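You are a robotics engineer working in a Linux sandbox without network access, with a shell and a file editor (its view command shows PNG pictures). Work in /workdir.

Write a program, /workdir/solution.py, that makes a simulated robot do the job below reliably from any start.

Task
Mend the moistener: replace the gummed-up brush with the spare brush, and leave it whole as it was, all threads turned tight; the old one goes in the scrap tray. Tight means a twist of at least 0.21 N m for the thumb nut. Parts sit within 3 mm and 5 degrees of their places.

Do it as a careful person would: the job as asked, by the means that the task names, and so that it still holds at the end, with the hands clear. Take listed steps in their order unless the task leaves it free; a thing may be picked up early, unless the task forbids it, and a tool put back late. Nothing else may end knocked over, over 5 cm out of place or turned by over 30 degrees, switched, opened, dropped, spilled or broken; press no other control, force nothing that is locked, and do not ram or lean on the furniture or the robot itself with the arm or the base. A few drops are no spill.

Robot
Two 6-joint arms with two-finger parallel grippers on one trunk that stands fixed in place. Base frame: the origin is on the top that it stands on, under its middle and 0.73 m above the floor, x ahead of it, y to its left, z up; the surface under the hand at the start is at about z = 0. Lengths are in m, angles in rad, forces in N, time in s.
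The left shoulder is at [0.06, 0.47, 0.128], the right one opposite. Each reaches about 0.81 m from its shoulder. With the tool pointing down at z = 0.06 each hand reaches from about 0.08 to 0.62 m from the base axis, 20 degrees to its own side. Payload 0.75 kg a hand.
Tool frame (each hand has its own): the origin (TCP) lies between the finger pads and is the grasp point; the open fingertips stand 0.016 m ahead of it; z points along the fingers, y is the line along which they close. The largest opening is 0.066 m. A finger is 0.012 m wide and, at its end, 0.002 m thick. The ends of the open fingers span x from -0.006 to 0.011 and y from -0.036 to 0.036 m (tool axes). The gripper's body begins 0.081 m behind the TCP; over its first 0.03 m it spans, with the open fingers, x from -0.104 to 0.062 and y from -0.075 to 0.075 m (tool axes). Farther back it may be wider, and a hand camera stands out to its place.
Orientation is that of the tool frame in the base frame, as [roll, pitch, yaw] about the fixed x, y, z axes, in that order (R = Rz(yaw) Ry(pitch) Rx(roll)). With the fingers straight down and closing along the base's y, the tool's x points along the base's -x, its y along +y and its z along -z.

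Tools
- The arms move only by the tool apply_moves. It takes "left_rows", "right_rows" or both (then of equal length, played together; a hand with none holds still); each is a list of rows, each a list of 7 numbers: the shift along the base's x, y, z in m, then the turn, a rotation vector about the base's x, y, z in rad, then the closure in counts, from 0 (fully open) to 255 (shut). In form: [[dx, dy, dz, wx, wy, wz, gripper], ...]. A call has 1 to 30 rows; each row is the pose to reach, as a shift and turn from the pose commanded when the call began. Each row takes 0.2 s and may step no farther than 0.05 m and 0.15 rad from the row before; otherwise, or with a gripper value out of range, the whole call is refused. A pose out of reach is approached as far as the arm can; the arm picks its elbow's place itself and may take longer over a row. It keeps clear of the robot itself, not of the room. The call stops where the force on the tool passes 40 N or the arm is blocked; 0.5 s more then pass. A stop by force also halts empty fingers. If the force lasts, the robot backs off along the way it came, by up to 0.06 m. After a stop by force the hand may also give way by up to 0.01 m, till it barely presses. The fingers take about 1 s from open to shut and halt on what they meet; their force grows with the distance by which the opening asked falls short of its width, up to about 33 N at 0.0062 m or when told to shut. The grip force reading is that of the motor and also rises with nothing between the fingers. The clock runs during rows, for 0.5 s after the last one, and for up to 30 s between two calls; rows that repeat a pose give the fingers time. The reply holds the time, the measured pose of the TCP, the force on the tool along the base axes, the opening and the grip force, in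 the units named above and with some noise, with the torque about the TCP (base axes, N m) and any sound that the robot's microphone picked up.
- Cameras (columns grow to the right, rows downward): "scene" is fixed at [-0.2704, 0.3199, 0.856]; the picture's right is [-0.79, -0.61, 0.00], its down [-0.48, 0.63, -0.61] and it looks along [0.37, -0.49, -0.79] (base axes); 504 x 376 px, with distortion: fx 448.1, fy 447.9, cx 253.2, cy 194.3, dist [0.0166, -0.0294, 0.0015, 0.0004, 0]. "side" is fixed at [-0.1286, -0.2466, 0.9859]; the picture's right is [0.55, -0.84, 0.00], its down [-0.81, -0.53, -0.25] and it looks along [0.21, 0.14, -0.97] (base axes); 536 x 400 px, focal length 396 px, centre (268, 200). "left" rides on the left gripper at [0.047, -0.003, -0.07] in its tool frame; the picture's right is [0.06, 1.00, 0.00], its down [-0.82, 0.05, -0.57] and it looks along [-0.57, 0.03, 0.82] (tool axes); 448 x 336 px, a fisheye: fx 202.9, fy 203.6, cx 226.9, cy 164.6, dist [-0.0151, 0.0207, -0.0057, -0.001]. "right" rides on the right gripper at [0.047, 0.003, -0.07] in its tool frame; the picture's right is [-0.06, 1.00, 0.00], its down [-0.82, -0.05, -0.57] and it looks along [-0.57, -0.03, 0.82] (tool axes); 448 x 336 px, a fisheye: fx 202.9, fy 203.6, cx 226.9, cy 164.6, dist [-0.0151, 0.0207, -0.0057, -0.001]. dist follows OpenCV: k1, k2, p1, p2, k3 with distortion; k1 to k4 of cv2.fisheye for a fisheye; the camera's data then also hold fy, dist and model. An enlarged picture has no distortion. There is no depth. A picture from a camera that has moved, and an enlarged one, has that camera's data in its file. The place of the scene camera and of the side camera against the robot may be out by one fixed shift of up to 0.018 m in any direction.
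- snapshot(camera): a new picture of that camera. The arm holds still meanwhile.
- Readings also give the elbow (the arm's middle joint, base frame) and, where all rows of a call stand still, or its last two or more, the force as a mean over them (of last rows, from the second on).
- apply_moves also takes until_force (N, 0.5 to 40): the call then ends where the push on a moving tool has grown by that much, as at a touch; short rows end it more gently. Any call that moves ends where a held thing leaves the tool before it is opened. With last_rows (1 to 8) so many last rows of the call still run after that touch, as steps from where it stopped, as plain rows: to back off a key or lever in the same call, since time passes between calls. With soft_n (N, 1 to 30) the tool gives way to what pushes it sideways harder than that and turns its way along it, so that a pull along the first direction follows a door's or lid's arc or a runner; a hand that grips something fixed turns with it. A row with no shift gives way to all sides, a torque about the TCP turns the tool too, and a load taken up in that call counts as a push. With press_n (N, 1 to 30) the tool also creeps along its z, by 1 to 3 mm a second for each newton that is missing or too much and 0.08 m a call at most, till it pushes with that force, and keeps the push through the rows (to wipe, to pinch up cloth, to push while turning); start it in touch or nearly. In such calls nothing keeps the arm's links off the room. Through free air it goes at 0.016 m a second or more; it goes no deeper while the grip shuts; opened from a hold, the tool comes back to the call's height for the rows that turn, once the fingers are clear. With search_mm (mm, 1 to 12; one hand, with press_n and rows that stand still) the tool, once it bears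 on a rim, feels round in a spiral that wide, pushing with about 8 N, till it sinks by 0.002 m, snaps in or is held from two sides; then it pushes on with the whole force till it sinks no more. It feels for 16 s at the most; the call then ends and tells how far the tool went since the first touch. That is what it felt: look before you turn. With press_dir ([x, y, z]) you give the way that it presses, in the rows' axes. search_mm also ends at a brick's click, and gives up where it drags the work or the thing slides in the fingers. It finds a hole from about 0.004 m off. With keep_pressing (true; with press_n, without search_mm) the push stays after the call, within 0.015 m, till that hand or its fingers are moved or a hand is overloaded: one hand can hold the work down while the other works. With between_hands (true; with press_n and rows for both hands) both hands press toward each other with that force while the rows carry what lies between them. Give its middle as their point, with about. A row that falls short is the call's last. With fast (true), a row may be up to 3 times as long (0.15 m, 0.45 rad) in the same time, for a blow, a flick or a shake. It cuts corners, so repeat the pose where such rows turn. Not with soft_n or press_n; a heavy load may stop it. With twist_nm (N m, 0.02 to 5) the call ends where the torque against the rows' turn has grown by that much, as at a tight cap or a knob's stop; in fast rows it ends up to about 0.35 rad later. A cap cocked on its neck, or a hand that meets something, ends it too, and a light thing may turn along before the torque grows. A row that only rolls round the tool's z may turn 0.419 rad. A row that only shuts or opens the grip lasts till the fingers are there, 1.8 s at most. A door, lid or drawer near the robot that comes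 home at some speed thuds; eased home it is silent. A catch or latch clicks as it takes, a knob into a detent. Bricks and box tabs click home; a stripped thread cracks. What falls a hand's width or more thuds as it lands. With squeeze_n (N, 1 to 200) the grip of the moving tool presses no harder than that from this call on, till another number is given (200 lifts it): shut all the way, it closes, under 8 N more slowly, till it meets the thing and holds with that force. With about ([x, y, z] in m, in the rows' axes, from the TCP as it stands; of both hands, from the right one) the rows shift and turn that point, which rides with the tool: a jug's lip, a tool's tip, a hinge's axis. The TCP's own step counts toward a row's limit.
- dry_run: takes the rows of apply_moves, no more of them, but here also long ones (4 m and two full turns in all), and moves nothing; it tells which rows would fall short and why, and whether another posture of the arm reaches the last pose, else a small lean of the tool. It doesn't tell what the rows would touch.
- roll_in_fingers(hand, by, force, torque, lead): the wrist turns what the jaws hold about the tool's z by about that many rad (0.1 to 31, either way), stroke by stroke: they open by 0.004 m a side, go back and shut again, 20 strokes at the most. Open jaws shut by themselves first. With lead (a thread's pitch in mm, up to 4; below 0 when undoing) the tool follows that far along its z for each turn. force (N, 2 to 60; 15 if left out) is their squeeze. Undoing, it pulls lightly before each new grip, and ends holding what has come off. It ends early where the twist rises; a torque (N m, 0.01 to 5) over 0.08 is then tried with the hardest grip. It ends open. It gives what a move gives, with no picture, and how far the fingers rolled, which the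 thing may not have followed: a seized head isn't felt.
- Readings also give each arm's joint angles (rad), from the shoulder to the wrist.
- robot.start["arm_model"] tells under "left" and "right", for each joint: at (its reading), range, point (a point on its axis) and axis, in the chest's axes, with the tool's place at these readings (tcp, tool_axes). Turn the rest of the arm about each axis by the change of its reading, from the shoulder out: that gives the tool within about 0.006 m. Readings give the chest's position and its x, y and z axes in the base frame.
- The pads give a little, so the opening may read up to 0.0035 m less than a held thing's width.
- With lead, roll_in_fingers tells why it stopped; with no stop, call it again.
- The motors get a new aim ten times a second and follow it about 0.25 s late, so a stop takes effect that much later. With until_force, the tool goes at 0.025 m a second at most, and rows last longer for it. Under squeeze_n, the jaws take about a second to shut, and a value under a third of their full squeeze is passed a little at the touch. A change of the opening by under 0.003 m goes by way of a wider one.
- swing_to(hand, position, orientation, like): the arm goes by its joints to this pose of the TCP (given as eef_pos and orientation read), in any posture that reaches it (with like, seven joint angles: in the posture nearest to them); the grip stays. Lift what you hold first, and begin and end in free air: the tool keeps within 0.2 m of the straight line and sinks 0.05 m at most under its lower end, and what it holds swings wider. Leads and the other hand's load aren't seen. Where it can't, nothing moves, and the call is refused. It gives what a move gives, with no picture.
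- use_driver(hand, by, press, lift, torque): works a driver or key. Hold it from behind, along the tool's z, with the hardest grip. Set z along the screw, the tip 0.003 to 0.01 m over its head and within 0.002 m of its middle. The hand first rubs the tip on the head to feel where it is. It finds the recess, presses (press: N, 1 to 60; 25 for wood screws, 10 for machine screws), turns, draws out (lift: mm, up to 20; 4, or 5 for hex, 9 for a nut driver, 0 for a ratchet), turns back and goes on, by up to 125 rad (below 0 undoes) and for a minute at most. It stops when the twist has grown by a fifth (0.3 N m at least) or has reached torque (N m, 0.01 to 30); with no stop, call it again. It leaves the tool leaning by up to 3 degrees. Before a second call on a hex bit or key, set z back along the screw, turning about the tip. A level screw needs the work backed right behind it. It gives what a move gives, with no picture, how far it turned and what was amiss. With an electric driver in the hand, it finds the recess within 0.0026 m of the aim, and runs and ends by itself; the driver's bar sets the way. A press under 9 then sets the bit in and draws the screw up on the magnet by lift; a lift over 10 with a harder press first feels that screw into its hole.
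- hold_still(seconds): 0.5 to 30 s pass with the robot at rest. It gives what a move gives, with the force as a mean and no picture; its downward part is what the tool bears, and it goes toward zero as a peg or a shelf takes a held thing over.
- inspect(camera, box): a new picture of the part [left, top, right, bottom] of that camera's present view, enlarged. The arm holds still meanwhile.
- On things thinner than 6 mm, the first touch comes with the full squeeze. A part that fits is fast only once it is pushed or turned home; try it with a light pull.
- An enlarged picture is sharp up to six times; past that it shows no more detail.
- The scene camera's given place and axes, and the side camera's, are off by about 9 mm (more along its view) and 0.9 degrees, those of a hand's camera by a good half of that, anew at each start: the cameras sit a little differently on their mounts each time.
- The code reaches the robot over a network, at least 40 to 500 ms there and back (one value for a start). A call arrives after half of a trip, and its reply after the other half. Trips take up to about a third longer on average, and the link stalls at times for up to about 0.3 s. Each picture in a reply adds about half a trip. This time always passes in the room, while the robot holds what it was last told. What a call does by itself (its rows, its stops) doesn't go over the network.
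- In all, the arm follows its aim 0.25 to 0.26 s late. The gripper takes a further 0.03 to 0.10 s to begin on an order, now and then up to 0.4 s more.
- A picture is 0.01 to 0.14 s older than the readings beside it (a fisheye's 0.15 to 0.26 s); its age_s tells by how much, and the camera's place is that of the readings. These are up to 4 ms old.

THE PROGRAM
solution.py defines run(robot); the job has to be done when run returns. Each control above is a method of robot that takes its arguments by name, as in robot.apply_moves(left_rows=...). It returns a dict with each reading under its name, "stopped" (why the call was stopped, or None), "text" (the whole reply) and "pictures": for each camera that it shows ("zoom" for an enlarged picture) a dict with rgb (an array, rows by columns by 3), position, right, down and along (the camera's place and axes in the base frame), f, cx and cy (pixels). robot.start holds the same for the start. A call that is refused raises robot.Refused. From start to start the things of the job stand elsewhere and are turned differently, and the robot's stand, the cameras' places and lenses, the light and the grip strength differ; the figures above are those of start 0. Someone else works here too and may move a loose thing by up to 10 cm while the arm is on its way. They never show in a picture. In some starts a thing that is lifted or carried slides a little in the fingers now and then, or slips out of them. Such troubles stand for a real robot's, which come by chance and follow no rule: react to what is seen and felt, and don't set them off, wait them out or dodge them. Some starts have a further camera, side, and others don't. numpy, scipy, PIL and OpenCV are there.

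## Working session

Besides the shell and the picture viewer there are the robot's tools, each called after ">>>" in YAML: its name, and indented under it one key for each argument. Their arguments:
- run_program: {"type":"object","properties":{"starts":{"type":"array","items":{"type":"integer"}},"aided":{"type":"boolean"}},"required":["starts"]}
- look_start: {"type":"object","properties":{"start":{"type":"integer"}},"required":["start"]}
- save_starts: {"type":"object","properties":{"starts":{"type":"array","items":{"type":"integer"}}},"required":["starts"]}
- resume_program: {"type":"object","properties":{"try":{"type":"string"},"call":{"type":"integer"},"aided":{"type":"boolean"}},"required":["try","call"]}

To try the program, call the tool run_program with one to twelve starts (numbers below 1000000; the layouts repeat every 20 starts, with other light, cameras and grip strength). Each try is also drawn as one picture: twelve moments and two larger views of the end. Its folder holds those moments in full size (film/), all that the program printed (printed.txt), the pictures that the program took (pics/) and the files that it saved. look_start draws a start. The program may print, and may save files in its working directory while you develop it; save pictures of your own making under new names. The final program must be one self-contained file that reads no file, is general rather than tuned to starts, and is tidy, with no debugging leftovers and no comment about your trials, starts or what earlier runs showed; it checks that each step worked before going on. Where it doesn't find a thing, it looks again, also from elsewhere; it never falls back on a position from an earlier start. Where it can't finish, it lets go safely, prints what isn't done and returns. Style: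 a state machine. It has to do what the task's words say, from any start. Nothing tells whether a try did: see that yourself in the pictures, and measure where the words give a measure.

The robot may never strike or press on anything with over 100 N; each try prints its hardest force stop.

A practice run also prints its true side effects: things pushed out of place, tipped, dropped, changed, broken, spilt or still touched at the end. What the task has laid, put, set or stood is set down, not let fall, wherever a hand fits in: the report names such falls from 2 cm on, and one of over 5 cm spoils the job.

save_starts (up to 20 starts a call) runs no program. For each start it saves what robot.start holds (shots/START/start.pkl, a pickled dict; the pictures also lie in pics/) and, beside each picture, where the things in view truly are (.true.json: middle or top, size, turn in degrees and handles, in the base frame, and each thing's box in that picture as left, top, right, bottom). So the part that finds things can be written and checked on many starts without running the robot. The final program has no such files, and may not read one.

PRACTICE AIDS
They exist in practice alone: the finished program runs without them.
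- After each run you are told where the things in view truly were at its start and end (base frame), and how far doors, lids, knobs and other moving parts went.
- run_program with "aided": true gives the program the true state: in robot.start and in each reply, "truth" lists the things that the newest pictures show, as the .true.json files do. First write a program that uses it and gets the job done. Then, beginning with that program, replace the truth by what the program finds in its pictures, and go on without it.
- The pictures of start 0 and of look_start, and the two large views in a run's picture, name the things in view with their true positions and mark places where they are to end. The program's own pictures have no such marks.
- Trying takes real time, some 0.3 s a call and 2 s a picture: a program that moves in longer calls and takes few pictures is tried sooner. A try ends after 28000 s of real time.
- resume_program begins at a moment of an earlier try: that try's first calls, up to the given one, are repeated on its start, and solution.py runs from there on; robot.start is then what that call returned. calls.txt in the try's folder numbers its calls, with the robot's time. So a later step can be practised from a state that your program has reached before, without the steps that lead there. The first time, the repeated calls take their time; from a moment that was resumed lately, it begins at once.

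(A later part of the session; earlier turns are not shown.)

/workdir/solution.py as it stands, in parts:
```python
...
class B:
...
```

View /workdir/pics/m.png

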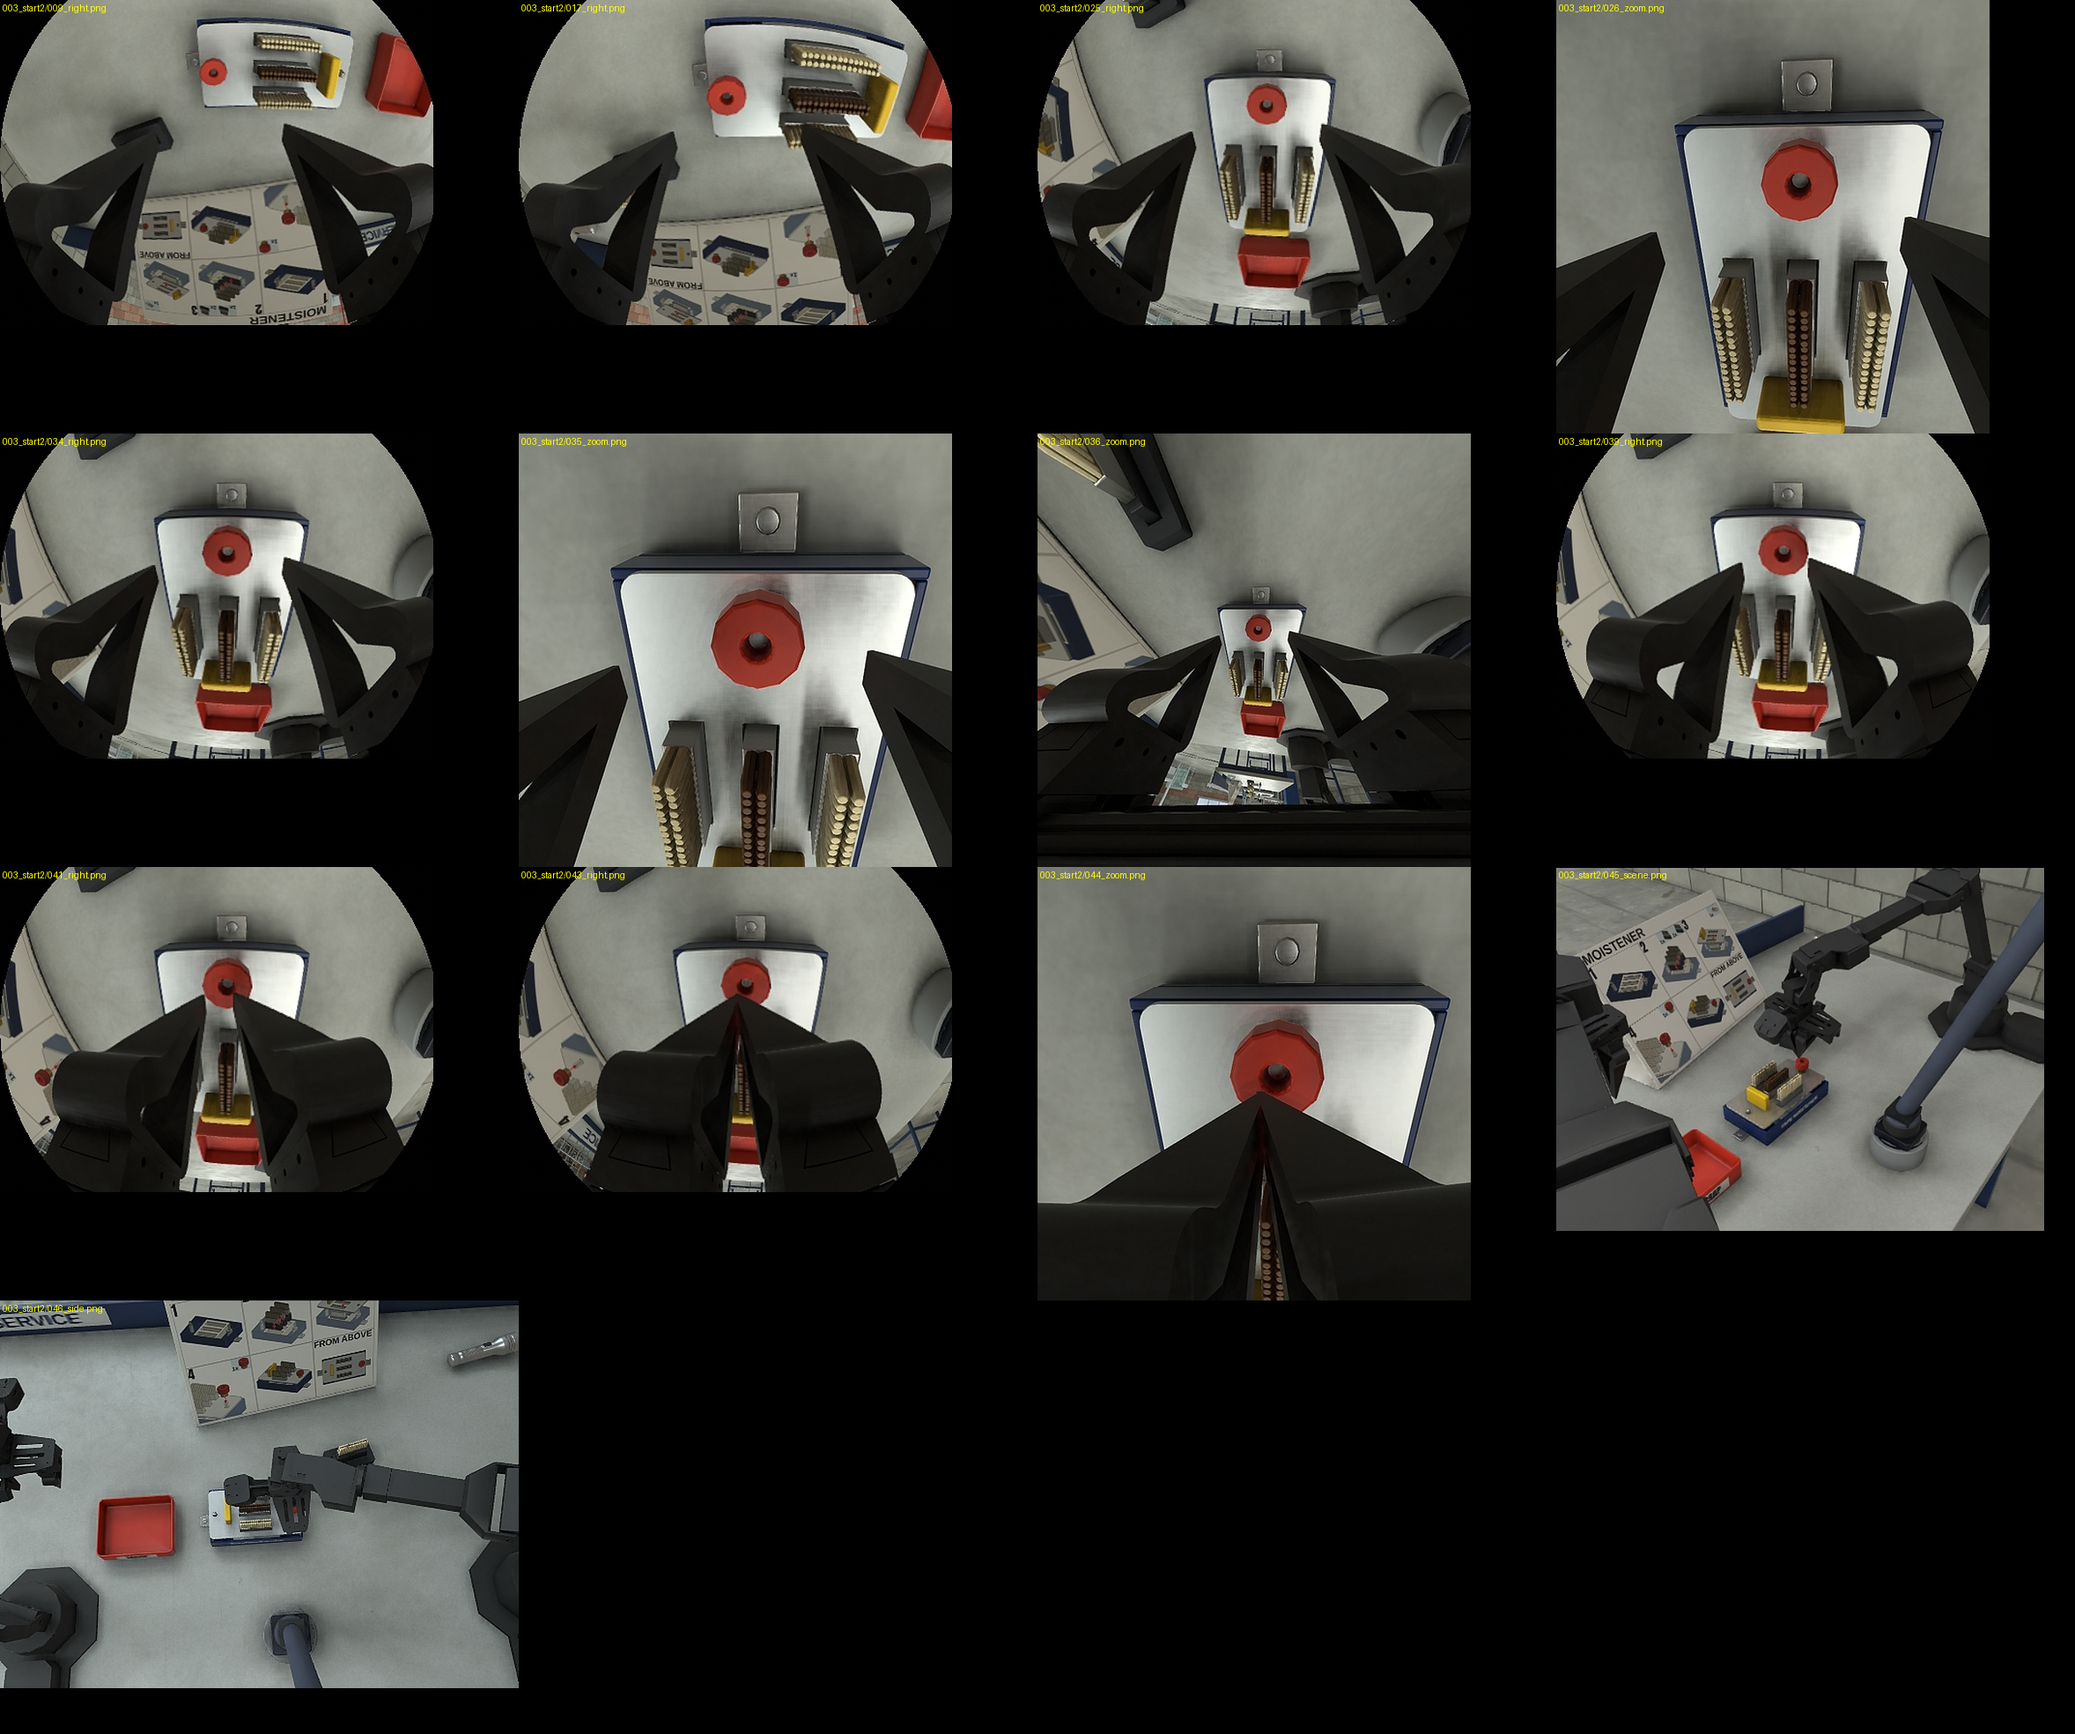

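```bash
mkdir -p /workdir/src; cd /workdir; cat > src/geom.py <<'E'
import numpy as np
import cv2
from scipy import ndimage
from scipy.spatial.transform import Rotation

# ---------------------------------------------------------------- geometry

def rot(vector):
    return cv2.Rodrigues(np.asarray(vector, float))[0]


def rotvec(matrix):
    return Rotation.from_matrix(matrix[:3, :3]).as_rotvec()


def frame(position=(0, 0, 0), rotation=None):
    T = np.eye(4)
    T[:3, 3] = position
    if rotation is not None:
        T[:3, :3] = rotation
    return T


def inv(T):
    return frame(-T[:3, :3].T @ T[:3, 3], T[:3, :3].T)


def apply(T, points):
    return np.asarray(points, float) @ T[:3, :3].T + T[:3, 3]


def unit(v):
    v = np.asarray(v, float)
    return v / np.maximum(np.linalg.norm(v, axis=-1, keepdims=True), 1e-12)


def yawed(angle):
    return rot([0, 0, angle])


def pointing_down(yaw):
    """Tool axes with the fingers down and the hand camera looking toward the heading yaw."""
    return yawed(yaw) @ np.diag([-1.0, 1.0, -1.0])


def difference(A, B):
    """Shift and turn, in the common axes, that lead from pose B to pose A."""
    return np.r_[A[:3, 3] - B[:3, 3], rotvec(A[:3, :3] @ B[:3, :3].T)]


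def moved(T, step):
    return frame(T[:3, 3] + step[:3], rot(step[3:]) @ T[:3, :3])


class Chain:
    """Kinematics of one arm, from the robot's own description."""
    JOINTS = [0, 1, 3, 4, 5, 6]

    def __init__(self, model, chest):
        pick = lambda key: np.array(model[key], float)[self.JOINTS]
        self.at, self.range = pick('at'), pick('range')
        self.points = apply(chest, pick('point'))
        self.axes = unit(pick('axis') @ chest[:3, :3].T)
        axes = Rotation.from_matrix(np.array(model['tool_axes']).T).as_matrix()
        self.home = chest @ frame(model['tcp'], axes)

    def forward(self, q, jacobian=False):
        T, lines = np.eye(4), []
        for point, axis, angle in zip(self.points, self.axes, q - self.at):
            lines.append((apply(T, point), T[:3, :3] @ axis))
            R = rot(axis * angle)
            T = T @ frame(point - R @ point, R)
        T = T @ self.home
        if not jacobian:
            return T
        return T, np.array([np.r_[np.cross(a, T[:3, 3] - p), a] for p, a in lines]).T

    def inverse(self, T, q):
        """Joint angles near q for the pose T, and whether they reach it."""
        q = np.array(q, float)
        for _ in range(60):
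            now, J = self.forward(q, True)
            error = difference(T, now)
            if np.abs(error).max() < 1e-6:
                return q, True
            step = J.T @ np.linalg.solve(J @ J.T + 1e-6 * np.eye(6), error)
            step *= min(1.0, 0.3 / max(np.abs(step).max(), 1e-9))
            q = np.clip(q + step, self.range[:, 0], self.range[:, 1])
        return q, False
E
cat > src/devlog.py <<'E'
import pickle, time
np.set_printoptions(precision=4, suppress=True, linewidth=220)
class Logged:
    def __init__(s, robot):
        s._r = robot; s.start = robot.start; s.Refused = robot.Refused; s.n = 0
        s._f = open('log.pkl', 'wb'); s.note('start', {}, robot.start)
    def note(s, name, k, r):
        r = dict(r)
        if s.n and r.get('pictures'):
            r['pictures'] = {c: {a: b for a, b in p.items() if a != 'rgb'} for c, p in r['pictures'].items()}
        pickle.dump((name, k, r), s._f); s._f.flush()
    def __getattr__(s, name):
        def call(**k):
            r = getattr(s._r, name)(**k); s.n += 1; s.note(name, k, r); return r
        return call
E
cat > exp1.py <<'E'
def run(robot):
    robot=Logged(robot)
    st=robot.start
    chest=frame(st['chest position'],np.array(st['chest axes']).T)
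    ch={h:Chain(st['arm_model'][h],chest) for h in('left','right')}
    cmd={h:ch[h].home.copy() for h in ch}; qc={h:ch[h].at.copy() for h in ch}
    out=[]
    def go(h,T,g=0,hold=0):
        d=difference(T,cmd[h]); n=int(max(1,np.ceil(np.linalg.norm(d[:3])/0.025),np.ceil(np.linalg.norm(d[3:])/0.12)))
        rows=[[*map(float,d*i/n),g] for i in range(1,n+1)]; rows+=[rows[-1]]*hold
        r=robot.apply_moves(**{h+'_rows':rows}); cmd[h]=T; qc[h]=ch[h].inverse(T,qc[h])[0]
        rec(h,r)
    def rec(h,r):
        T=frame(r[h+'_eef_pos'],Rotation.from_euler('xyz',r[h+'_orientation']).as_matrix())
        q=ch[h].inverse(T,qc[h])[0]
        out.append((h,r['t'],qc[h].copy(),q,np.array(r[h+'_joint angles'])[Chain.JOINTS],np.r_[r[h+'_force'],r[h+'_moment']]))
    t0=time.time()
    go('left',frame([0.25,0.40,0.25],pointing_down(0)))
    go('right',frame([0.24,-0.026,0.15],pointing_down(np.pi/2)))
    q0=qc['right'].copy()
    h='right'
    for k in list(range(1,13))+list(range(11,-13,-1))+list(range(-11,1)):
        go(h,ch[h].forward(q0+0.003*k*np.array([1,1,1,2,2,2])))
        if k%6==0: robot.inspect(camera='right',box=[104,40,344,260])
    for s in (1,-1):
        go(h,ch[h].forward(q0+s*0.04))
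        for d in (0.5,0.5,1,2,4,8,16): rec(h,robot.hold_still(seconds=d))
    rng=np.random.default_rng(0)
    for i in range(40):
        go(h,ch[h].forward(q0+rng.uniform(-1,1,6)*0.03))
    pickle.dump(out,open('out.pkl','wb'))
    print('real',time.time()-t0)
E
cat src/geom.py src/devlog.py exp1.py > solution.py
```

```text
(no output)
```

>>> run_program:
  starts: [2]

```text
start 2: the program ran to its end; ended at 160 s after 114 calls; force stops 0; side effects: none; picture: runs/004_start2/film.png
truly, at the start (base frame, m): clean brush middle [0.208, 0.05, 0.044], turned -90.0 degrees; spare brush middle [0.358, -0.159, 0.042], turned -76.0 degrees; clean brush middle [0.272, 0.05, 0.044], turned -90.0 degrees; keeper plate middle [0.24, 0.05, 0.056], turned -90.0 degrees; thumb nut middle [0.24, -0.026, 0.055], turned -90.0 degrees; gummed-up brush middle [0.24, 0.05, 0.044], turned -90.0 degrees; wet scrap top [0.23, 0.29, 0.004], turned -90.0 degrees; brush stand middle [0.358, -0.159, 0.01], turned -76.0 degrees; scrap tray middle [0.23, 0.29, 0.02], turned -90.0 degrees; leaflet middle [0.589, -0.022, 0.133], turned -80.0 degrees
truly, at the end (base frame, m): clean brush middle [0.208, 0.05, 0.044], turned -90.0 degrees; spare brush middle [0.358, -0.159, 0.042], turned -76.0 degrees; clean brush middle [0.272, 0.05, 0.044], turned -90.0 degrees; keeper plate middle [0.24, 0.05, 0.056], turned -90.0 degrees; thumb nut middle [0.24, -0.026, 0.055], turned -90.0 degrees; gummed-up brush middle [0.24, 0.05, 0.044], turned -90.0 degrees; wet scrap top [0.23, 0.29, 0.004], turned -90.0 degrees; brush stand middle [0.358, -0.159, 0.01], turned -76.0 degrees; scrap tray middle [0.23, 0.29, 0.02], turned -90.0 degrees; leaflet middle [0.589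, -0.022, 0.133], turned -80.0 degrees
real 128.85909700393677
```

```bash
cd /workdir; python3 -c "
import pickle,numpy as np
np.set_printoptions(precision=1,suppress=True,linewidth=200,formatter={'float':lambda x:'%6.1f'%x})
o=pickle.load(open('runs/004_start2/out.pkl','rb'))
q0=o[1][2]
for h,t,qc,q,qr,f in o[1:66]: print('%5.1f'%t,'%5.0f'%((qc-q0)[0]*1000),(q-q0)*1000,(qc-q)*1000)
"; python3 -c "import matplotlib; print(matplotlib.__version__)"
```

```text
  5.8     0 [ -14.0   -7.1  -16.5   22.7   25.5  -10.2] [  14.0    7.1   16.5  -22.7  -25.5   10.2]
  6.7     3 [  -7.7   -3.1   -6.2   24.0   23.5   -9.1] [  10.7    6.1    9.2  -18.0  -17.5   15.1]
  7.5     6 [  -6.3   -3.2    2.3   32.4   23.8   -1.3] [  12.3    9.2    3.7  -20.4  -11.8   13.3]
  8.3     9 [  -3.4   -0.7    1.9   39.1   29.4    4.4] [  12.4    9.7    7.1  -21.1  -11.4   13.6]
  9.3    12 [   1.1    7.6    2.2   42.3   46.3   14.6] [  10.9    4.4    9.8  -18.3  -22.3    9.4]
 10.1    15 [   3.5    8.3    1.6   47.0   47.9   15.9] [  11.5    6.7   13.4  -17.0  -17.9   14.1]
 10.9    18 [   6.3   10.0    4.2   56.2   54.0   23.6] [  11.7    8.0   13.8  -20.2  -18.0   12.4]
 12.1    21 [  10.9   13.0    9.6   57.6   58.0   35.6] [  10.1    8.0   11.4  -15.6  -16.0    6.4]
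 12.9    24 [  11.8   12.4   13.5   64.5   62.4   36.5] [  12.2   11.6   10.5  -16.5  -14.4   11.5]
 13.7    27 [  15.3   14.1   18.6   68.1   66.3   38.3] [  11.7   12.9    8.4  -14.1  -12.3   15.7]
 14.5    30 [  16.6   18.7   21.0   80.4   74.4   47.0] [  13.4   11.3    9.0  -20.4  -14.4   13.0]
 15.4    33 [  23.3   21.3   22.6   83.9   78.4   59.2] [   9.7   11.7   10.4  -17.9  -12.4    6.8]
 16.2    36 [  24.6   24.0   26.5   90.0   88.5   60.6] [  11.4   12.0    9.5  -18.0  -16.5   11.4]
 17.2    33 [  23.9   27.6   31.6   91.1   82.4   59.4] [   9.1    5.4    1.4  -25.1  -16.4    6.6]
 18.0    30 [  22.7   27.5   33.1   84.7   80.3   56.3] [   7.3    2.5   -3.1  -24.7  -20.3    3.7]
 18.9    27 [  18.4   27.4   32.3   81.1   73.6   47.3] [   8.6   -0.4   -5.3  -27.1  -19.6    6.7]
 19.7    24 [  17.9   27.6   25.4   68.2   73.3   42.2] [   6.1   -3.6   -1.4  -20.2  -25.3    5.8]
 20.5    21 [  14.7   27.4   20.6   64.7   67.4   42.4] [   6.3   -6.4    0.4  -22.7  -25.4   -0.4]
 21.4    18 [  11.0   27.1   17.6   59.3   62.4   31.4] [   7.0   -9.1    0.4  -23.3  -26.4    4.6]
 22.4    15 [   7.5   27.6   14.5   50.6   51.9   21.5] [   7.5  -12.6    0.5  -20.6  -21.9    8.5]
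 23.2    12 [   2.0   26.9   13.7   49.6   49.3   15.9] [  10.0  -14.9   -1.7  -25.6  -25.3    8.1]
 24.0     9 [   2.0   26.8    5.8   40.7   43.5   10.8] [   7.0  -17.8    3.2  -22.7  -25.5    7.2]
 25.0     6 [  -2.1   25.3    5.0   38.3   35.3    8.4] [   8.1  -19.3    1.0  -26.3  -23.3    3.6]
 25.8     3 [  -5.9   26.2   -0.9   35.2   30.9    1.5] [   8.9  -23.2    3.9  -29.2  -24.9    4.5]
 26.6    -0 [  -6.2   25.6   -3.9   23.1   23.6   -7.3] [   6.2  -25.6    3.9  -23.1  -23.6    7.3]
 27.6    -3 [  -9.9   25.4   -8.6   19.9   17.5  -11.0] [   6.9  -28.4    5.6  -25.9  -23.5    5.0]
 28.5    -6 [ -14.8   24.1   -8.7   17.7   10.8  -22.9] [   8.8  -30.1    2.7  -29.7  -22.8   10.9]
 29.4    -9 [ -19.2   24.2  -21.1   13.3   10.4  -28.0] [  10.2  -33.2   12.1  -31.3  -28.4   10.0]
 30.2   -12 [ -20.4   21.7  -21.3    5.4   -1.3  -31.7] [   8.4  -33.7    9.3  -29.4  -22.7    7.7]
 31.1   -15 [ -21.5   22.8  -28.4   -3.9    0.6  -38.0] [   6.5  -37.8   13.4  -26.1  -30.6    8.0]
 31.9   -18 [ -26.6   18.0  -29.8   -9.4  -10.1  -43.5] [   8.6  -36.0   11.8  -26.6  -25.9    7.5]
 32.9   -21 [ -30.7   15.3  -29.0  -11.6  -15.0  -54.3] [   9.7  -36.3    8.0  -30.4  -27.0   12.3]
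 33.8   -24 [ -30.6   14.6  -35.0  -22.7  -17.2  -60.1] [   6.6  -38.6   11.0  -25.3  -30.8   12.1]
 34.6   -27 [ -33.5    6.3  -37.4  -27.5  -28.7  -62.0] [   6.5  -33.3   10.4  -26.5  -25.3    8.0]
 35.4   -30 [ -35.3    5.0  -41.4  -35.0  -27.7  -71.0] [   5.3  -35.0   11.4  -25.0  -32.3   11.0]
 36.3   -33 [ -39.1   -2.3  -40.6  -40.0  -42.0  -75.4] [   6.1  -30.7    7.6  -26.0  -24.0    9.4]
 37.1   -36 [ -40.9   -3.4  -43.5  -47.4  -44.6  -83.3] [   4.9  -32.6    7.5  -24.6  -27.4   11.3]
 38.1   -33 [ -42.1   -3.5  -45.7  -42.5  -45.3  -81.7] [   9.1  -29.5   12.7  -23.5  -20.7   15.7]
 39.0   -30 [ -41.1   -5.2  -43.0  -40.3  -40.3  -77.4] [  11.1  -24.8   13.0  -19.7  -19.7   17.4]
 39.8   -27 [ -41.0   -5.0  -42.8  -27.2  -36.0  -73.7] [  14.0  -22.0   15.8  -26.8  -18.0   19.7]
 40.6   -24 [ -34.6   -5.6  -41.4  -27.2  -28.7  -67.7] [  10.6  -18.4   17.4  -20.8  -19.3   19.7]
 41.4   -21 [ -34.3   -4.9  -39.5  -16.4  -17.7  -59.9] [  13.3  -16.1   18.5  -25.6  -24.3   17.9]
 42.4   -18 [ -27.3   -6.3  -30.5  -14.6  -18.5  -50.2] [   9.3  -11.7   12.5  -21.4  -17.5   14.2]
 43.4   -15 [ -25.3   -4.9  -32.8  -10.9   -9.2  -48.8] [  10.3  -10.1   17.8  -19.1  -20.8   18.8]
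 44.2   -12 [ -23.8   -4.9  -27.3    0.6   -7.0  -39.4] [  11.8   -7.1   15.3  -24.6  -17.0   15.4]
 45.0    -9 [ -21.1   -6.2  -19.9    2.7    1.1  -30.0] [  12.1   -2.8   10.9  -20.7  -19.1   12.0]
 45.9    -6 [ -19.2   -5.4  -18.6   11.7    6.2  -28.8] [  13.2   -0.6   12.6  -23.7  -18.2   16.8]
 46.8    -3 [ -15.8   -4.4  -15.5   16.4    8.5  -18.8] [  12.8    1.4   12.5  -22.4  -14.5   12.8]
 47.6    -0 [  -9.2   -5.1  -11.7   19.7   15.4  -13.4] [   9.2    5.1   11.7  -19.7  -15.4   13.4]
 48.8    40 [  29.8   28.5   28.3   55.3   54.5   28.1] [  10.2   11.5   11.7  -15.3  -14.5   11.9]
 49.9    40 [  30.2   29.0   28.7   56.8   56.0   30.6] [   9.8   11.0   11.3  -16.8  -16.0    9.4]
 51.0    40 [  30.7   30.2   28.2   56.0   57.2   30.2] [   9.3    9.8   11.8  -16.0  -17.2    9.8]
 52.6    40 [  31.7   31.0   28.7   55.5   57.7   31.3] [   8.3    9.0   11.3  -15.5  -17.7    8.7]
 55.3    40 [  31.3   32.9   28.5   56.5   58.6   30.1] [   8.7    7.1   11.5  -16.5  -18.6    9.9]
 59.9    40 [  31.8   33.5   31.0   57.5   59.1   31.6] [   8.2    6.5    9.0  -17.5  -19.1    8.4]
 68.5    40 [  32.5   34.6   32.3   57.8   58.8   32.4] [   7.5    5.4    7.7  -17.8  -18.8    7.6]
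 85.1    40 [  32.4   37.9   33.3   58.4   58.1   30.3] [   7.6    2.1    6.7  -18.4  -18.1    9.7]
 86.6   -40 [ -46.0   -4.7  -47.0  -12.7   -8.1  -46.1] [   6.0  -35.3    7.0  -27.3  -31.9    6.1]
 87.7   -40 [ -46.7   -5.0  -48.3  -14.2  -12.8  -46.5] [   6.7  -35.0    8.3  -25.8  -27.2    6.5]
 88.8   -40 [ -47.0   -4.3  -51.0  -14.2  -10.7  -46.8] [   7.0  -35.7   11.0  -25.8  -29.3    6.8]
 90.4   -40 [ -47.4   -6.8  -50.0  -14.3  -11.5  -47.1] [   7.4  -33.2   10.0  -25.7  -28.5    7.1]
 93.0   -40 [ -48.3   -7.8  -51.3  -12.9  -12.0  -48.1] [   8.3  -32.2   11.3  -27.1  -28.0    8.1]
 97.7   -40 [ -48.5   -9.9  -53.7  -13.0  -11.9  -48.2] [   8.5  -30.1   13.7  -27.0  -28.1    8.2]
106.3   -40 [ -48.6  -13.0  -55.8  -13.6  -12.5  -48.0] [   8.6  -27.0   15.8  -26.4  -27.5    8.0]
122.9   -40 [ -48.4  -19.9  -54.5  -15.2  -13.1  -47.5] [   8.4  -20.1   14.5  -24.8  -26.9    7.5]Traceback (most recent call last):
  File "<string>", line 1, in <module>
    import matplotlib; print(matplotlib.__version__)
    ^^^^^^^^^^^^^^^^^
ModuleNotFoundError: No module named 'matplotlib'
```

```bash
cd /workdir; cat > an1.py <<'E'
import sys; sys.path.insert(0,'src')
from geom import *
import pickle
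np.set_printoptions(precision=1,suppress=True,linewidth=200,formatter={'float':lambda x:'%6.2f'%x})
o=pickle.load(open('runs/004_start2/out.pkl','rb'))
name,k,st=pickle.load(open('runs/004_start2/log.pkl','rb'))
print(st['right_eef_pos'],st['right_orientation'],st['right_force'],st['left_eef_pos'],st['left_orientation'])
ch=Chain(st['arm_model']['right'],frame(st['chest position'],np.array(st['chest axes']).T))
E=[];TAU=[];D=[];QR=[]
for h,t,qc,q,qr,f in o[1:]:
    T,J=ch.forward(q,True)
    E.append(qc-q);TAU.append(J.T@f);D.append(difference(ch.forward(qc),T));QR.append(qr-q)
E=np.array(E);TAU=np.array(TAU);D=np.array(D);QR=np.array(QR)
print('qr-q',QR.mean(0)*1000,QR.std(0)*1000)
print('cart',D[-40:].mean(0)*1000,D[-40:].std(0)*1000)
for j in range(6):
    p=np.polyfit(E[:,j],TAU[:,j],1); res=TAU[:,j]-np.polyval(p,E[:,j])
    print(j,'Kp %.1f off %.1f mrad res %.3f Nm; tau std %.3f'%(-p[0],-p[1]/p[0]*1000,res.std(),TAU[:,j].std()),'corr %.2f'%np.corrcoef(E[:,j],TAU[:,j])[0,1])
for i in range(len(o)-41,len(o)-1):
    print((o[i+1][2]-o[i][3])*1000,E[i]*1000,TAU[i])
E
python3 an1.py
```

```text
[0.3406, -0.0951, 0.2343] [-3.133, -0.01, -3.138] [0.5, -1.1, 0.3] [0.2931, 0.1997, 0.2709] [3.133, -0.005, 3.14]
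qr-q [  0.38   0.15   0.22   0.01  -0.43   0.75] [  0.68   0.79   1.23   0.86   1.05   0.95]
cart [  0.38   1.65   2.77  11.60 -30.16   0.20] [  1.65   1.69   7.43  17.52   7.67   5.30]
0 Kp 37.9 off 9.7 mrad res 0.251 Nm; tau std 0.272 corr -0.39
1 Kp 56.2 off -6.3 mrad res 0.958 Nm; tau std 1.343 corr -0.70
2 Kp 195.5 off 7.8 mrad res 1.351 Nm; tau std 1.802 corr -0.66
3 Kp 19.9 off -23.0 mrad res 0.131 Nm; tau std 0.155 corr -0.53
4 Kp 11.7 off -47.0 mrad res 1.176 Nm; tau std 1.178 corr -0.05
5 Kp 3.4 off 10.1 mrad res 0.028 Nm; tau std 0.032 corr -0.48
[ 56.61   6.04  26.99 -13.81  31.92  72.28] [ 14.21   6.08  12.58 -23.87 -12.21  21.17] [  0.21  -1.06  -1.34   0.04  -0.75   0.01]
[ 12.39  33.67  42.74  31.25 -12.06 -33.43] [  9.54   8.44  14.80 -21.93 -16.86   3.94] [  0.21  -1.39  -1.00   0.05  -0.31   0.01]
[ 24.59 -33.32  25.97 -67.49 -14.02  36.26] [ 12.99 -33.73  18.25 -29.25 -22.27  14.96] [ -0.19   0.16  -2.83   0.02  -2.65  -0.01]
[-20.47 -10.38 -23.83 -32.33 -33.83  21.30] [  7.87  -8.55  -6.68 -25.92 -16.47  19.71] [  0.01   1.94   2.68   0.04   1.42   0.00]
[ 26.81 -10.90  51.46  25.47 -15.58  19.90] [ 14.52 -11.21  19.81 -20.29 -17.43  14.57] [  0.12  -0.87  -2.20   0.00  -1.53  -0.03]
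[ 18.90 -10.89 -31.93 -35.85 -27.04  -5.85] [ 13.53 -10.26  13.38 -27.87 -27.10   9.21] [ -0.06   1.54   3.53  -0.02   2.07   0.01]
[  1.37  19.77  61.31 -49.69 -24.33   9.91] [  7.93   7.29  16.45 -26.42 -21.21   9.67] [  0.31  -1.34  -1.28   0.22  -0.32  -0.02]
[ 14.44 -25.81 -16.10   5.53 -41.88  27.75] [ 10.53 -27.02   3.58 -18.15 -28.30  12.42] [  0.34   2.00   0.65   0.02  -0.31  -0.05]
[-20.09   2.66  27.31 -57.20  10.66 -21.46] [  9.39   1.21  14.75 -27.02 -15.05  11.69] [ -0.21  -1.17  -1.79   0.03  -1.06   0.06]
[ 24.52 -39.74  -5.45   6.40 -53.81  11.30] [ 12.80 -33.84   5.48 -18.32 -25.80  12.54] [ -0.05   2.61   1.08  -0.14  -0.28  -0.03]
[ 16.91 -30.94 -16.09 -31.27 -21.71  49.73] [ 15.68 -29.03   2.35 -28.05 -21.22  24.14] [ -0.53   2.09   1.10  -0.17  -0.11   0.00]
[  3.38  15.59  18.81 -56.54  -1.39  39.45] [  8.96   5.48  17.32 -29.50 -16.14  17.73] [  0.08  -1.51  -1.08   0.13  -0.33  -0.00]
[ 23.41   6.23  25.41 -10.31 -16.67  21.80] [ 12.09   6.63   9.32 -20.20 -17.53  13.01] [ -0.56  -1.70  -1.56  -0.35  -0.20  -0.03]
[ 42.61 -23.04  24.79 -15.86 -22.98   0.45] [ 12.04 -21.81  13.83 -20.28 -20.60   8.16] [ -0.23  -0.97  -3.28  -0.14  -2.11  -0.02]
[-20.02  -5.34  11.04   5.80 -45.46   4.76] [  8.38  -6.80   5.15 -19.43 -23.52  10.22] [  0.14   0.69   1.91   0.00   1.29   0.04]
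[ 39.15   7.21 -36.63 -23.53  28.45  23.91] [ 13.37   7.88  -1.64 -22.40 -12.76  14.18] [ -0.07   0.91   3.74  -0.03   2.52  -0.01]
[-33.35   8.16  50.87 -24.88 -42.83 -29.31] [  8.07   7.23   6.60 -23.56 -17.44   3.96] [  0.13  -1.17  -1.16   0.13  -0.19   0.02]
[ 47.26   4.29 -30.83 -40.57 -19.67  45.88] [ 14.06   6.06   0.62 -29.30 -18.58  13.98] [ -0.07   1.26   4.06  -0.03   2.57  -0.02]
[-31.62  -5.43  21.51 -59.94  -1.99 -40.93] [  6.34  -8.60  10.72 -27.88 -11.87   8.29] [  0.16  -0.96  -2.39   0.18  -1.60   0.05]
[ 49.39 -21.75  29.61 -25.62  -4.55  11.33] [ 11.48 -19.17  13.33 -21.47 -17.44   8.63] [ -0.11   0.11  -1.72  -0.01  -1.68   0.02]
[-13.34 -24.12  15.54   8.30 -52.38  19.13] [  5.29 -24.49   6.39 -17.27 -23.31  14.29] [ -0.06   0.08  -2.06  -0.12  -1.56  -0.03]
[ 37.91 -36.75 -44.10 -33.70  -3.67  33.03] [ 10.46 -25.80  -6.30 -28.92 -13.83  11.33] [ -0.12   2.53   1.39   0.01  -0.34  -0.03]
[  5.76  -5.72   3.53 -21.44   0.09  15.67] [  4.51  -5.83   5.91 -20.12 -13.42  10.09] [  0.02  -0.36  -1.36  -0.04  -1.14   0.01]
[ 13.47 -17.29  21.76  -9.26 -11.61 -18.77] [ 10.79 -17.67  12.60 -20.58 -15.21   5.08] [ -0.38  -0.30  -2.93  -0.22  -2.47   0.03]
[-22.36  14.76 -17.97  -6.85 -41.18  46.14] [  5.39   8.61   0.11 -18.97 -27.62  16.24] [ -0.11   0.87   3.56  -0.19   2.75  -0.03]
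[-18.41 -24.08   2.24 -29.18 -36.12   8.61] [  6.69 -26.63   7.93 -21.00 -27.33   7.33] [ -0.18   0.82  -0.39   0.02  -0.60   0.01]
[ 62.72 -40.92  55.09 -56.58 -20.91  -9.04] [ 18.95 -35.86  23.89 -29.89 -22.18  14.04] [  0.17  -0.55  -4.27   0.23  -3.32   0.05]
[ -8.35  15.12  18.55 -14.93 -28.84  40.04] [  7.75   7.96  11.20 -20.17 -21.50  18.52] [  0.20  -0.77  -0.11  -0.05   0.48  -0.04]
[ 31.29 -19.98 -14.69  20.99 -18.73 -22.30] [ 12.98 -20.11   7.50 -18.87 -22.60   4.89] [ -0.18   1.92   2.11  -0.19   0.59   0.01]
[ 12.91  -2.01  26.92 -21.06  13.99  38.82] [ 11.53  -2.15  11.05 -21.41 -11.81  11.95] [ -0.36  -1.08  -2.23  -0.08  -1.47   0.01]
[ 10.37 -36.06 -20.55 -38.71 -24.48 -22.92] [ 10.69 -33.45   4.16 -27.72 -21.82   4.04] [ -0.03   2.58   1.26   0.05  -0.23   0.00]
[-17.22   6.34  29.37 -33.22 -53.05  25.58] [  7.29   5.95  15.38 -23.48 -20.93  12.37] [  0.25  -1.79  -1.26   0.15   0.06  -0.02]
[ 14.96 -43.33  40.61 -23.89 -32.19  27.17] [ 12.83 -37.50  18.71 -24.33 -25.70  18.25] [ -0.14  -0.50  -3.98   0.08  -2.85   0.01]
[ 40.12  -7.45 -21.03 -47.37  14.27 -16.40] [ 14.38  -4.88   2.12 -29.87 -15.74   9.80] [  0.08   1.87   3.50   0.09   1.75   0.01]
[ -9.66  -4.14  40.69 -36.78 -26.10  42.74] [  6.81  -5.23   6.00 -26.90 -15.96  14.27] [  0.20  -0.95  -2.49   0.17  -1.36  -0.02]
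[-17.22 -18.07 -47.97  12.31 -40.69  -6.67] [  9.11 -18.19  -3.57 -20.98 -19.99   7.13] [  0.23   1.70   1.65  -0.03   0.64   0.02]
[ 50.89 -13.14  47.41 -18.58  29.66  -8.93] [ 10.94 -12.18  11.21 -20.83 -10.75   5.71] [ -0.34  -1.45  -3.09  -0.06  -1.97   0.02]
[-37.06 -36.29   8.58 -28.74 -35.87   7.88] [  4.58 -31.40   6.02 -21.28 -25.20   9.50] [  0.56   1.22  -0.73   0.27  -1.02  -0.02]
[ 40.59 -16.54  -3.46 -31.70 -24.55  47.06] [ 13.65 -13.92  -1.62 -26.59 -20.13  17.93] [  0.22   1.91   2.07   0.12   0.80  -0.02]
[-21.21   1.72 -32.44  -5.72 -21.24  29.87] [  6.36   0.10   4.88 -17.11 -23.15  13.34] [  0.33   1.80   3.52  -0.02   1.94  -0.04]
```

```bash
cd /workdir; cat > exp2.py <<'E'
def run(robot):
    robot=Logged(robot)
    st=robot.start
    chest=frame(st['chest position'],np.array(st['chest axes']).T)
    ch={h:Chain(st['arm_model'][h],chest) for h in('left','right')}
    cmd={h:ch[h].home.copy() for h in ch}; qc={h:ch[h].at.copy() for h in ch}
    out=[]
    def path(h,Ts,tag,g=0,**k):
        rows=[[*map(float,difference(T,cmd[h])),g] for T in Ts]
        r=robot.apply_moves(**{h+'_rows':rows},**k); cmd[h]=Ts[-1]; qc[h]=ch[h].inverse(Ts[-1],qc[h])[0]
        rec(h,r,tag)
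    def go(h,T,tag,hold=0):
        d=difference(T,cmd[h]); n=int(max(1,np.ceil(np.linalg.norm(d[:3])/0.025),np.ceil(np.linalg.norm(d[3:])/0.12)))
        path(h,[moved(cmd[h],d*i/n) for i in range(1,n+1)]+[T]*hold,tag)
    def rec(h,r,tag):
        T=frame(r[h+'_eef_pos'],Rotation.from_euler('xyz',r[h+'_orientation']).as_matrix())
        q=ch[h].inverse(T,qc[h])[0]
        out.append((tag,r['t'],qc[h].copy(),q,cmd[h].copy(),T))
    def shake(h,tag):
        q=qc[h].copy(); T=cmd[h]
        amp=[0.04,0.04,-0.035,-0.035,0.03,0.03,-0.026,-0.026,0.022,0.022,-0.018,-0.018,0.012,0.012,0]
        pts=[ch[h].forward(q+a*np.array([0.2,1,0.3,0.3,0.3,0.3])) for a in amp]
        path(h,pts+[T],tag)
    go('left',frame([0.25,0.40,0.25],pointing_down(0)),'left')
    h='right'
    for yaw in (0,0.8,1.57,2.3,1.57,0,-0.8,0):
        go(h,frame([0.24,-0.026,0.16],pointing_down(yaw)),'yaw%.1f'%yaw); shake(h,' shake')
        if yaw>=0: robot.inspect(camera='right',box=[104,20,344,260])
    go(h,frame([0.24,-0.026,0.16],pointing_down(1.57)),'back')
    q0=qc[h].copy()
    for i in range(8):
        go(h,ch[h].forward(q0-0.04),'a'); go(h,ch[h].forward(q0),'b')
    for i in range(5):
        go(h,ch[h].forward(q0-0.04),'a',hold=4); go(h,ch[h].forward(q0),'b hold',hold=4)
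    for i in range(1,25):
        go(h,ch[h].forward(q0+0.001*i),'ramp')
    for i in range(5):
        go(h,cmd[h],'still')
    pickle.dump(out,open('out.pkl','wb'))
E
cat src/geom.py src/devlog.py exp2.py > solution.py
```

```text
(no output)
```

>>> run_program:
  starts: [2]

```text
start 2: the program ran to its end; ended at 114 s after 80 calls; force stops 0; side effects: none; picture: runs/005_start2/film.png
truly, at the start (base frame, m): clean brush middle [0.208, 0.05, 0.044], turned -90.0 degrees; spare brush middle [0.358, -0.159, 0.042], turned -76.0 degrees; clean brush middle [0.272, 0.05, 0.044], turned -90.0 degrees; keeper plate middle [0.24, 0.05, 0.056], turned -90.0 degrees; thumb nut middle [0.24, -0.026, 0.055], turned -90.0 degrees; gummed-up brush middle [0.24, 0.05, 0.044], turned -90.0 degrees; wet scrap top [0.23, 0.29, 0.004], turned -90.0 degrees; brush stand middle [0.358, -0.159, 0.01], turned -76.0 degrees; scrap tray middle [0.23, 0.29, 0.02], turned -90.0 degrees; leaflet middle [0.589, -0.022, 0.133], turned -80.0 degrees
truly, at the end (base frame, m): clean brush middle [0.208, 0.05, 0.044], turned -90.0 degrees; spare brush middle [0.358, -0.159, 0.042], turned -76.0 degrees; clean brush middle [0.272, 0.05, 0.044], turned -90.0 degrees; keeper plate middle [0.24, 0.05, 0.056], turned -90.0 degrees; thumb nut middle [0.24, -0.026, 0.055], turned -90.0 degrees; gummed-up brush middle [0.24, 0.05, 0.044], turned -90.0 degrees; wet scrap top [0.23, 0.29, 0.004], turned -90.0 degrees; brush stand middle [0.358, -0.159, 0.01], turned -76.0 degrees; scrap tray middle [0.23, 0.29, 0.02], turned -90.0 degrees; leaflet middle [0.589, -0.022, 0.133], turned -80.0 degrees
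```

```bash
cd /workdir; cat > an2.py <<'E'
import sys; sys.path.insert(0,'src')
from geom import *
import pickle
np.set_printoptions(precision=1,suppress=True,linewidth=200,formatter={'float':lambda x:'%5.1f'%x})
o=pickle.load(open(sys.argv[1]+'/out.pkl','rb'))
for tag,t,qc,q,C,T in o: 
    if tag!='a': print('%-8s'%tag,(q-qc)*1000,difference(T,C)*1000)
E
python3 an2.py runs/005_start2
```

```text
left     [  2.4  11.2 -20.4   7.9   8.4   4.9] [  2.2  -3.0   3.8  -7.6   2.0   1.6]
yaw0.0   [ -2.6 -17.1   2.8  -1.4   4.4  -5.1] [  0.6  -2.5   7.3   8.6  -5.0   2.6]
 shake   [  4.7   0.1  19.4  -7.7  -5.7   4.8] [ -1.8  -2.6  -5.8 -15.6  -2.0   0.4]
yaw0.8   [ -1.7  -1.4  13.6   9.4  -4.1   2.2] [ -1.8  -1.6  -3.4  -4.0  11.7  -4.4]
 shake   [ -4.9   1.6  15.5  13.2  -2.0  -5.2] [ -1.4  -2.6  -5.4  -9.0  18.0  -0.5]
yaw1.6   [ -6.9   1.7  -3.4  21.1  17.8   0.7] [ -1.9  -2.2   0.3  -6.9  25.6  -8.5]
 shake   [ -8.1   6.7  -8.4  21.7  21.5  -6.4] [ -1.3  -1.9  -0.6  -9.9  27.6  -2.5]
yaw2.3   [ -8.6   7.8 -26.2  21.9  40.7  -5.9] [ -1.1  -2.0   4.2 -12.2  28.8  -3.3]
 shake   [ -7.9  22.2 -31.7  20.6  48.0 -11.1] [ -1.1  -1.8  -1.0 -27.6  33.8   2.6]
yaw1.6   [ -8.9  21.2  -7.9  24.3  17.8 -21.4] [ -1.0  -0.9  -7.7 -19.2  34.5  11.3]
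 shake   [ -8.5  11.0 -12.6  22.8  24.0  -6.8] [ -1.1  -1.4  -1.4 -11.9  29.6  -2.6]
yaw0.0   [ -0.0  10.0  10.8  -3.0  -3.0  -3.5] [  0.0  -1.6  -8.0 -17.6   4.0   3.6]
 shake   [  2.0   8.1   4.0  -4.7  -0.5   3.8] [ -0.2  -0.5  -5.1 -12.6   0.0  -1.6]
yaw-0.8  [  6.4   6.7   6.6 -17.3   7.1   3.0] [ -0.6  -2.6  -5.1 -25.3  -8.5   4.3]
 shake   [ 11.4  -0.9   7.1 -22.9  11.3   8.2] [ -2.2  -3.2  -1.6 -24.6 -14.8   4.3]
yaw0.0   [  6.2  -1.7  14.0  -9.7  -6.9  13.4] [ -1.6  -1.2  -3.4  -8.6  -7.0  -6.6]
 shake   [  0.8  -0.2  16.5  -5.1  -3.6   4.7] [ -0.5  -2.9  -4.8 -13.6   0.0  -3.6]
back     [ -8.0  -0.7  -5.7  23.5  19.3  -6.5] [ -1.8  -2.1   2.1  -2.9  26.6  -2.4]
b        [-15.4  -3.7 -10.2  22.3  11.5 -17.0] [  2.6  -1.3   4.9  11.0  19.6   0.7]
b        [-13.2  -6.7 -15.6  16.4  18.4 -16.4] [  2.6  -1.7   7.9  10.0  13.6   2.7]
b        [-15.0  -5.6 -16.3  18.7  17.9 -18.3] [  3.1  -1.6   7.6  11.0  15.6   2.7]
b        [ -9.9  -3.8 -23.8  19.0  22.7 -17.1] [  1.0  -0.0   9.0  12.0  15.6   6.7]
b        [-11.8  -1.5 -29.2  18.0  23.1 -16.0] [  2.5   0.6   9.5  14.0  13.6   3.7]
b        [-12.1  -0.0 -32.9  17.0  24.9 -13.2] [  3.0   0.9   9.9  14.0  12.6   0.7]
b        [-10.0   0.0 -18.3  15.1  14.9 -13.2] [  2.0   0.2   5.5   9.0  12.6   2.6]
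b        [ -9.6  -1.4 -23.4  17.2  19.0 -14.8] [  1.5   0.6   7.7  12.0  13.6   4.7]
b hold   [-10.1  -3.6 -21.5  17.9  22.9 -17.2] [  1.1  -0.6   8.2   9.0  15.6   6.7]
b hold   [-10.0  -5.2 -13.6  16.0  15.8 -13.2] [  1.3  -1.0   6.6   9.0  13.6   2.7]
b hold   [-12.1  -5.6 -11.3  21.9  15.3 -17.6] [  1.0  -1.3   6.1  10.0  19.6   4.7]
b hold   [-12.0  -7.0  -7.3  23.3  19.7 -11.5] [  0.0  -2.8   5.6   4.0  23.6  -1.4]
b hold   [-12.0  -6.3 -13.3  16.4  15.6 -13.2] [  2.1  -1.4   7.0  10.0  13.6   0.7]
ramp     [-11.7  -6.4 -11.6  19.8  16.1 -13.1] [  1.2  -1.5   6.6   9.4  17.5   0.7]
ramp     [-12.8  -5.4 -10.3  20.7  19.3 -14.2] [  1.1  -2.4   5.8   4.8  20.5   0.6]
ramp     [-11.1  -6.7  -9.9  19.7  17.1 -14.6] [  0.7  -1.9   6.2   7.2  18.5   2.7]
ramp     [-11.4  -5.2 -12.5  23.3  17.1 -15.0] [  0.4  -1.1   6.3   9.6  21.4   2.7]
ramp     [-12.2  -6.3 -12.6  22.3  15.3 -15.8] [  1.1  -1.0   6.9  12.1  19.4   2.7]
ramp     [ -9.9  -7.7 -11.7  21.3  18.0 -14.4] [ -0.1  -1.4   7.2   9.5  19.4   3.6]
ramp     [-10.8  -5.1 -14.3  20.6  19.6 -16.3] [  0.6  -1.2   6.8   7.9  19.4   4.6]
ramp     [ -9.4  -7.4 -10.6  19.3  16.0 -14.9] [  0.2  -1.2   6.8   9.4  17.4   4.6]
ramp     [-10.3  -6.7 -12.4  23.5  17.3 -12.0] [ -0.1  -0.9   7.0  10.8  21.3   0.6]
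ramp     [ -9.8  -7.9 -11.8  22.1  15.8 -13.4] [ -0.1  -0.8   7.4  12.3  19.3   2.6]
ramp     [-10.9  -5.2 -14.3  21.5  17.0 -14.5] [  0.7  -0.7   6.9  10.7  19.3   2.5]
ramp     [-10.7  -6.2  -8.0  21.6  16.7 -14.2] [  0.1  -1.8   5.5   6.2  21.3   2.4]
ramp     [-10.4  -6.4  -9.3  19.9  17.0 -13.9] [  0.4  -1.7   6.0   6.6  19.3   2.4]
ramp     [-11.1  -5.4  -5.6  25.0  12.9 -14.9] [ -0.3  -1.4   4.4   8.1  24.4   2.2]
ramp     [-10.9  -6.3  -6.4  24.0  11.6 -16.7] [  0.0  -1.0   5.1  10.5  22.4   4.2]
ramp     [-11.5  -5.2  -7.1  22.4  17.7 -16.9] [  0.2  -2.2   4.8   4.0  23.4   4.1]
ramp     [-11.2  -3.8 -10.1  21.9  20.6 -15.4] [  0.2  -2.1   5.1   2.5  23.4   3.0]
ramp     [-11.5  -4.8 -10.8  20.8  19.4 -17.7] [  0.6  -1.8   5.7   4.9  21.5   5.0]
ramp     [-11.2  -5.0 -12.2  18.8  15.3 -17.5] [  1.3  -0.9   6.2   9.4  17.5   5.2]
ramp     [-10.6  -3.5  -8.5  18.8  16.6  -8.7] [  0.7  -1.7   4.4   3.0  19.5  -3.1]
ramp     [ -9.3  -4.1 -10.2  16.6  16.3  -7.4] [  0.6  -1.3   5.1   4.5  16.6  -3.0]
ramp     [-10.3  -5.0  -9.4  23.1  16.3  -8.5] [ -0.2  -1.1   5.4   7.0  22.6  -3.3]
ramp     [-10.9  -4.9 -10.7  21.4  16.4  -9.0] [  0.5  -1.1   5.7   7.5  20.7  -3.3]
ramp     [-12.3  -5.2  -8.3  20.8  15.7 -10.3] [  1.1  -1.7   5.2   6.0  20.7  -3.4]
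still    [-11.9  -6.1  -4.1  21.4  13.7 -10.0] [  0.6  -2.1   4.4   5.0  21.7  -3.5]
still    [-11.4  -4.7  -5.6  20.7  15.6  -9.3] [  0.5  -2.1   4.2   3.0  21.7  -3.5]
still    [-11.6  -4.8  -4.7  21.4  15.3 -11.6] [  0.4  -2.2   4.0   2.9  22.7  -1.6]
still    [-12.0  -4.5  -5.5  21.4  15.8 -11.9] [  0.6  -2.2   4.1   2.9  22.7  -1.6]
still    [-11.8  -4.6  -5.0  21.4  15.4 -11.8] [  0.5  -2.2   4.0   2.9  22.7  -1.6]
```

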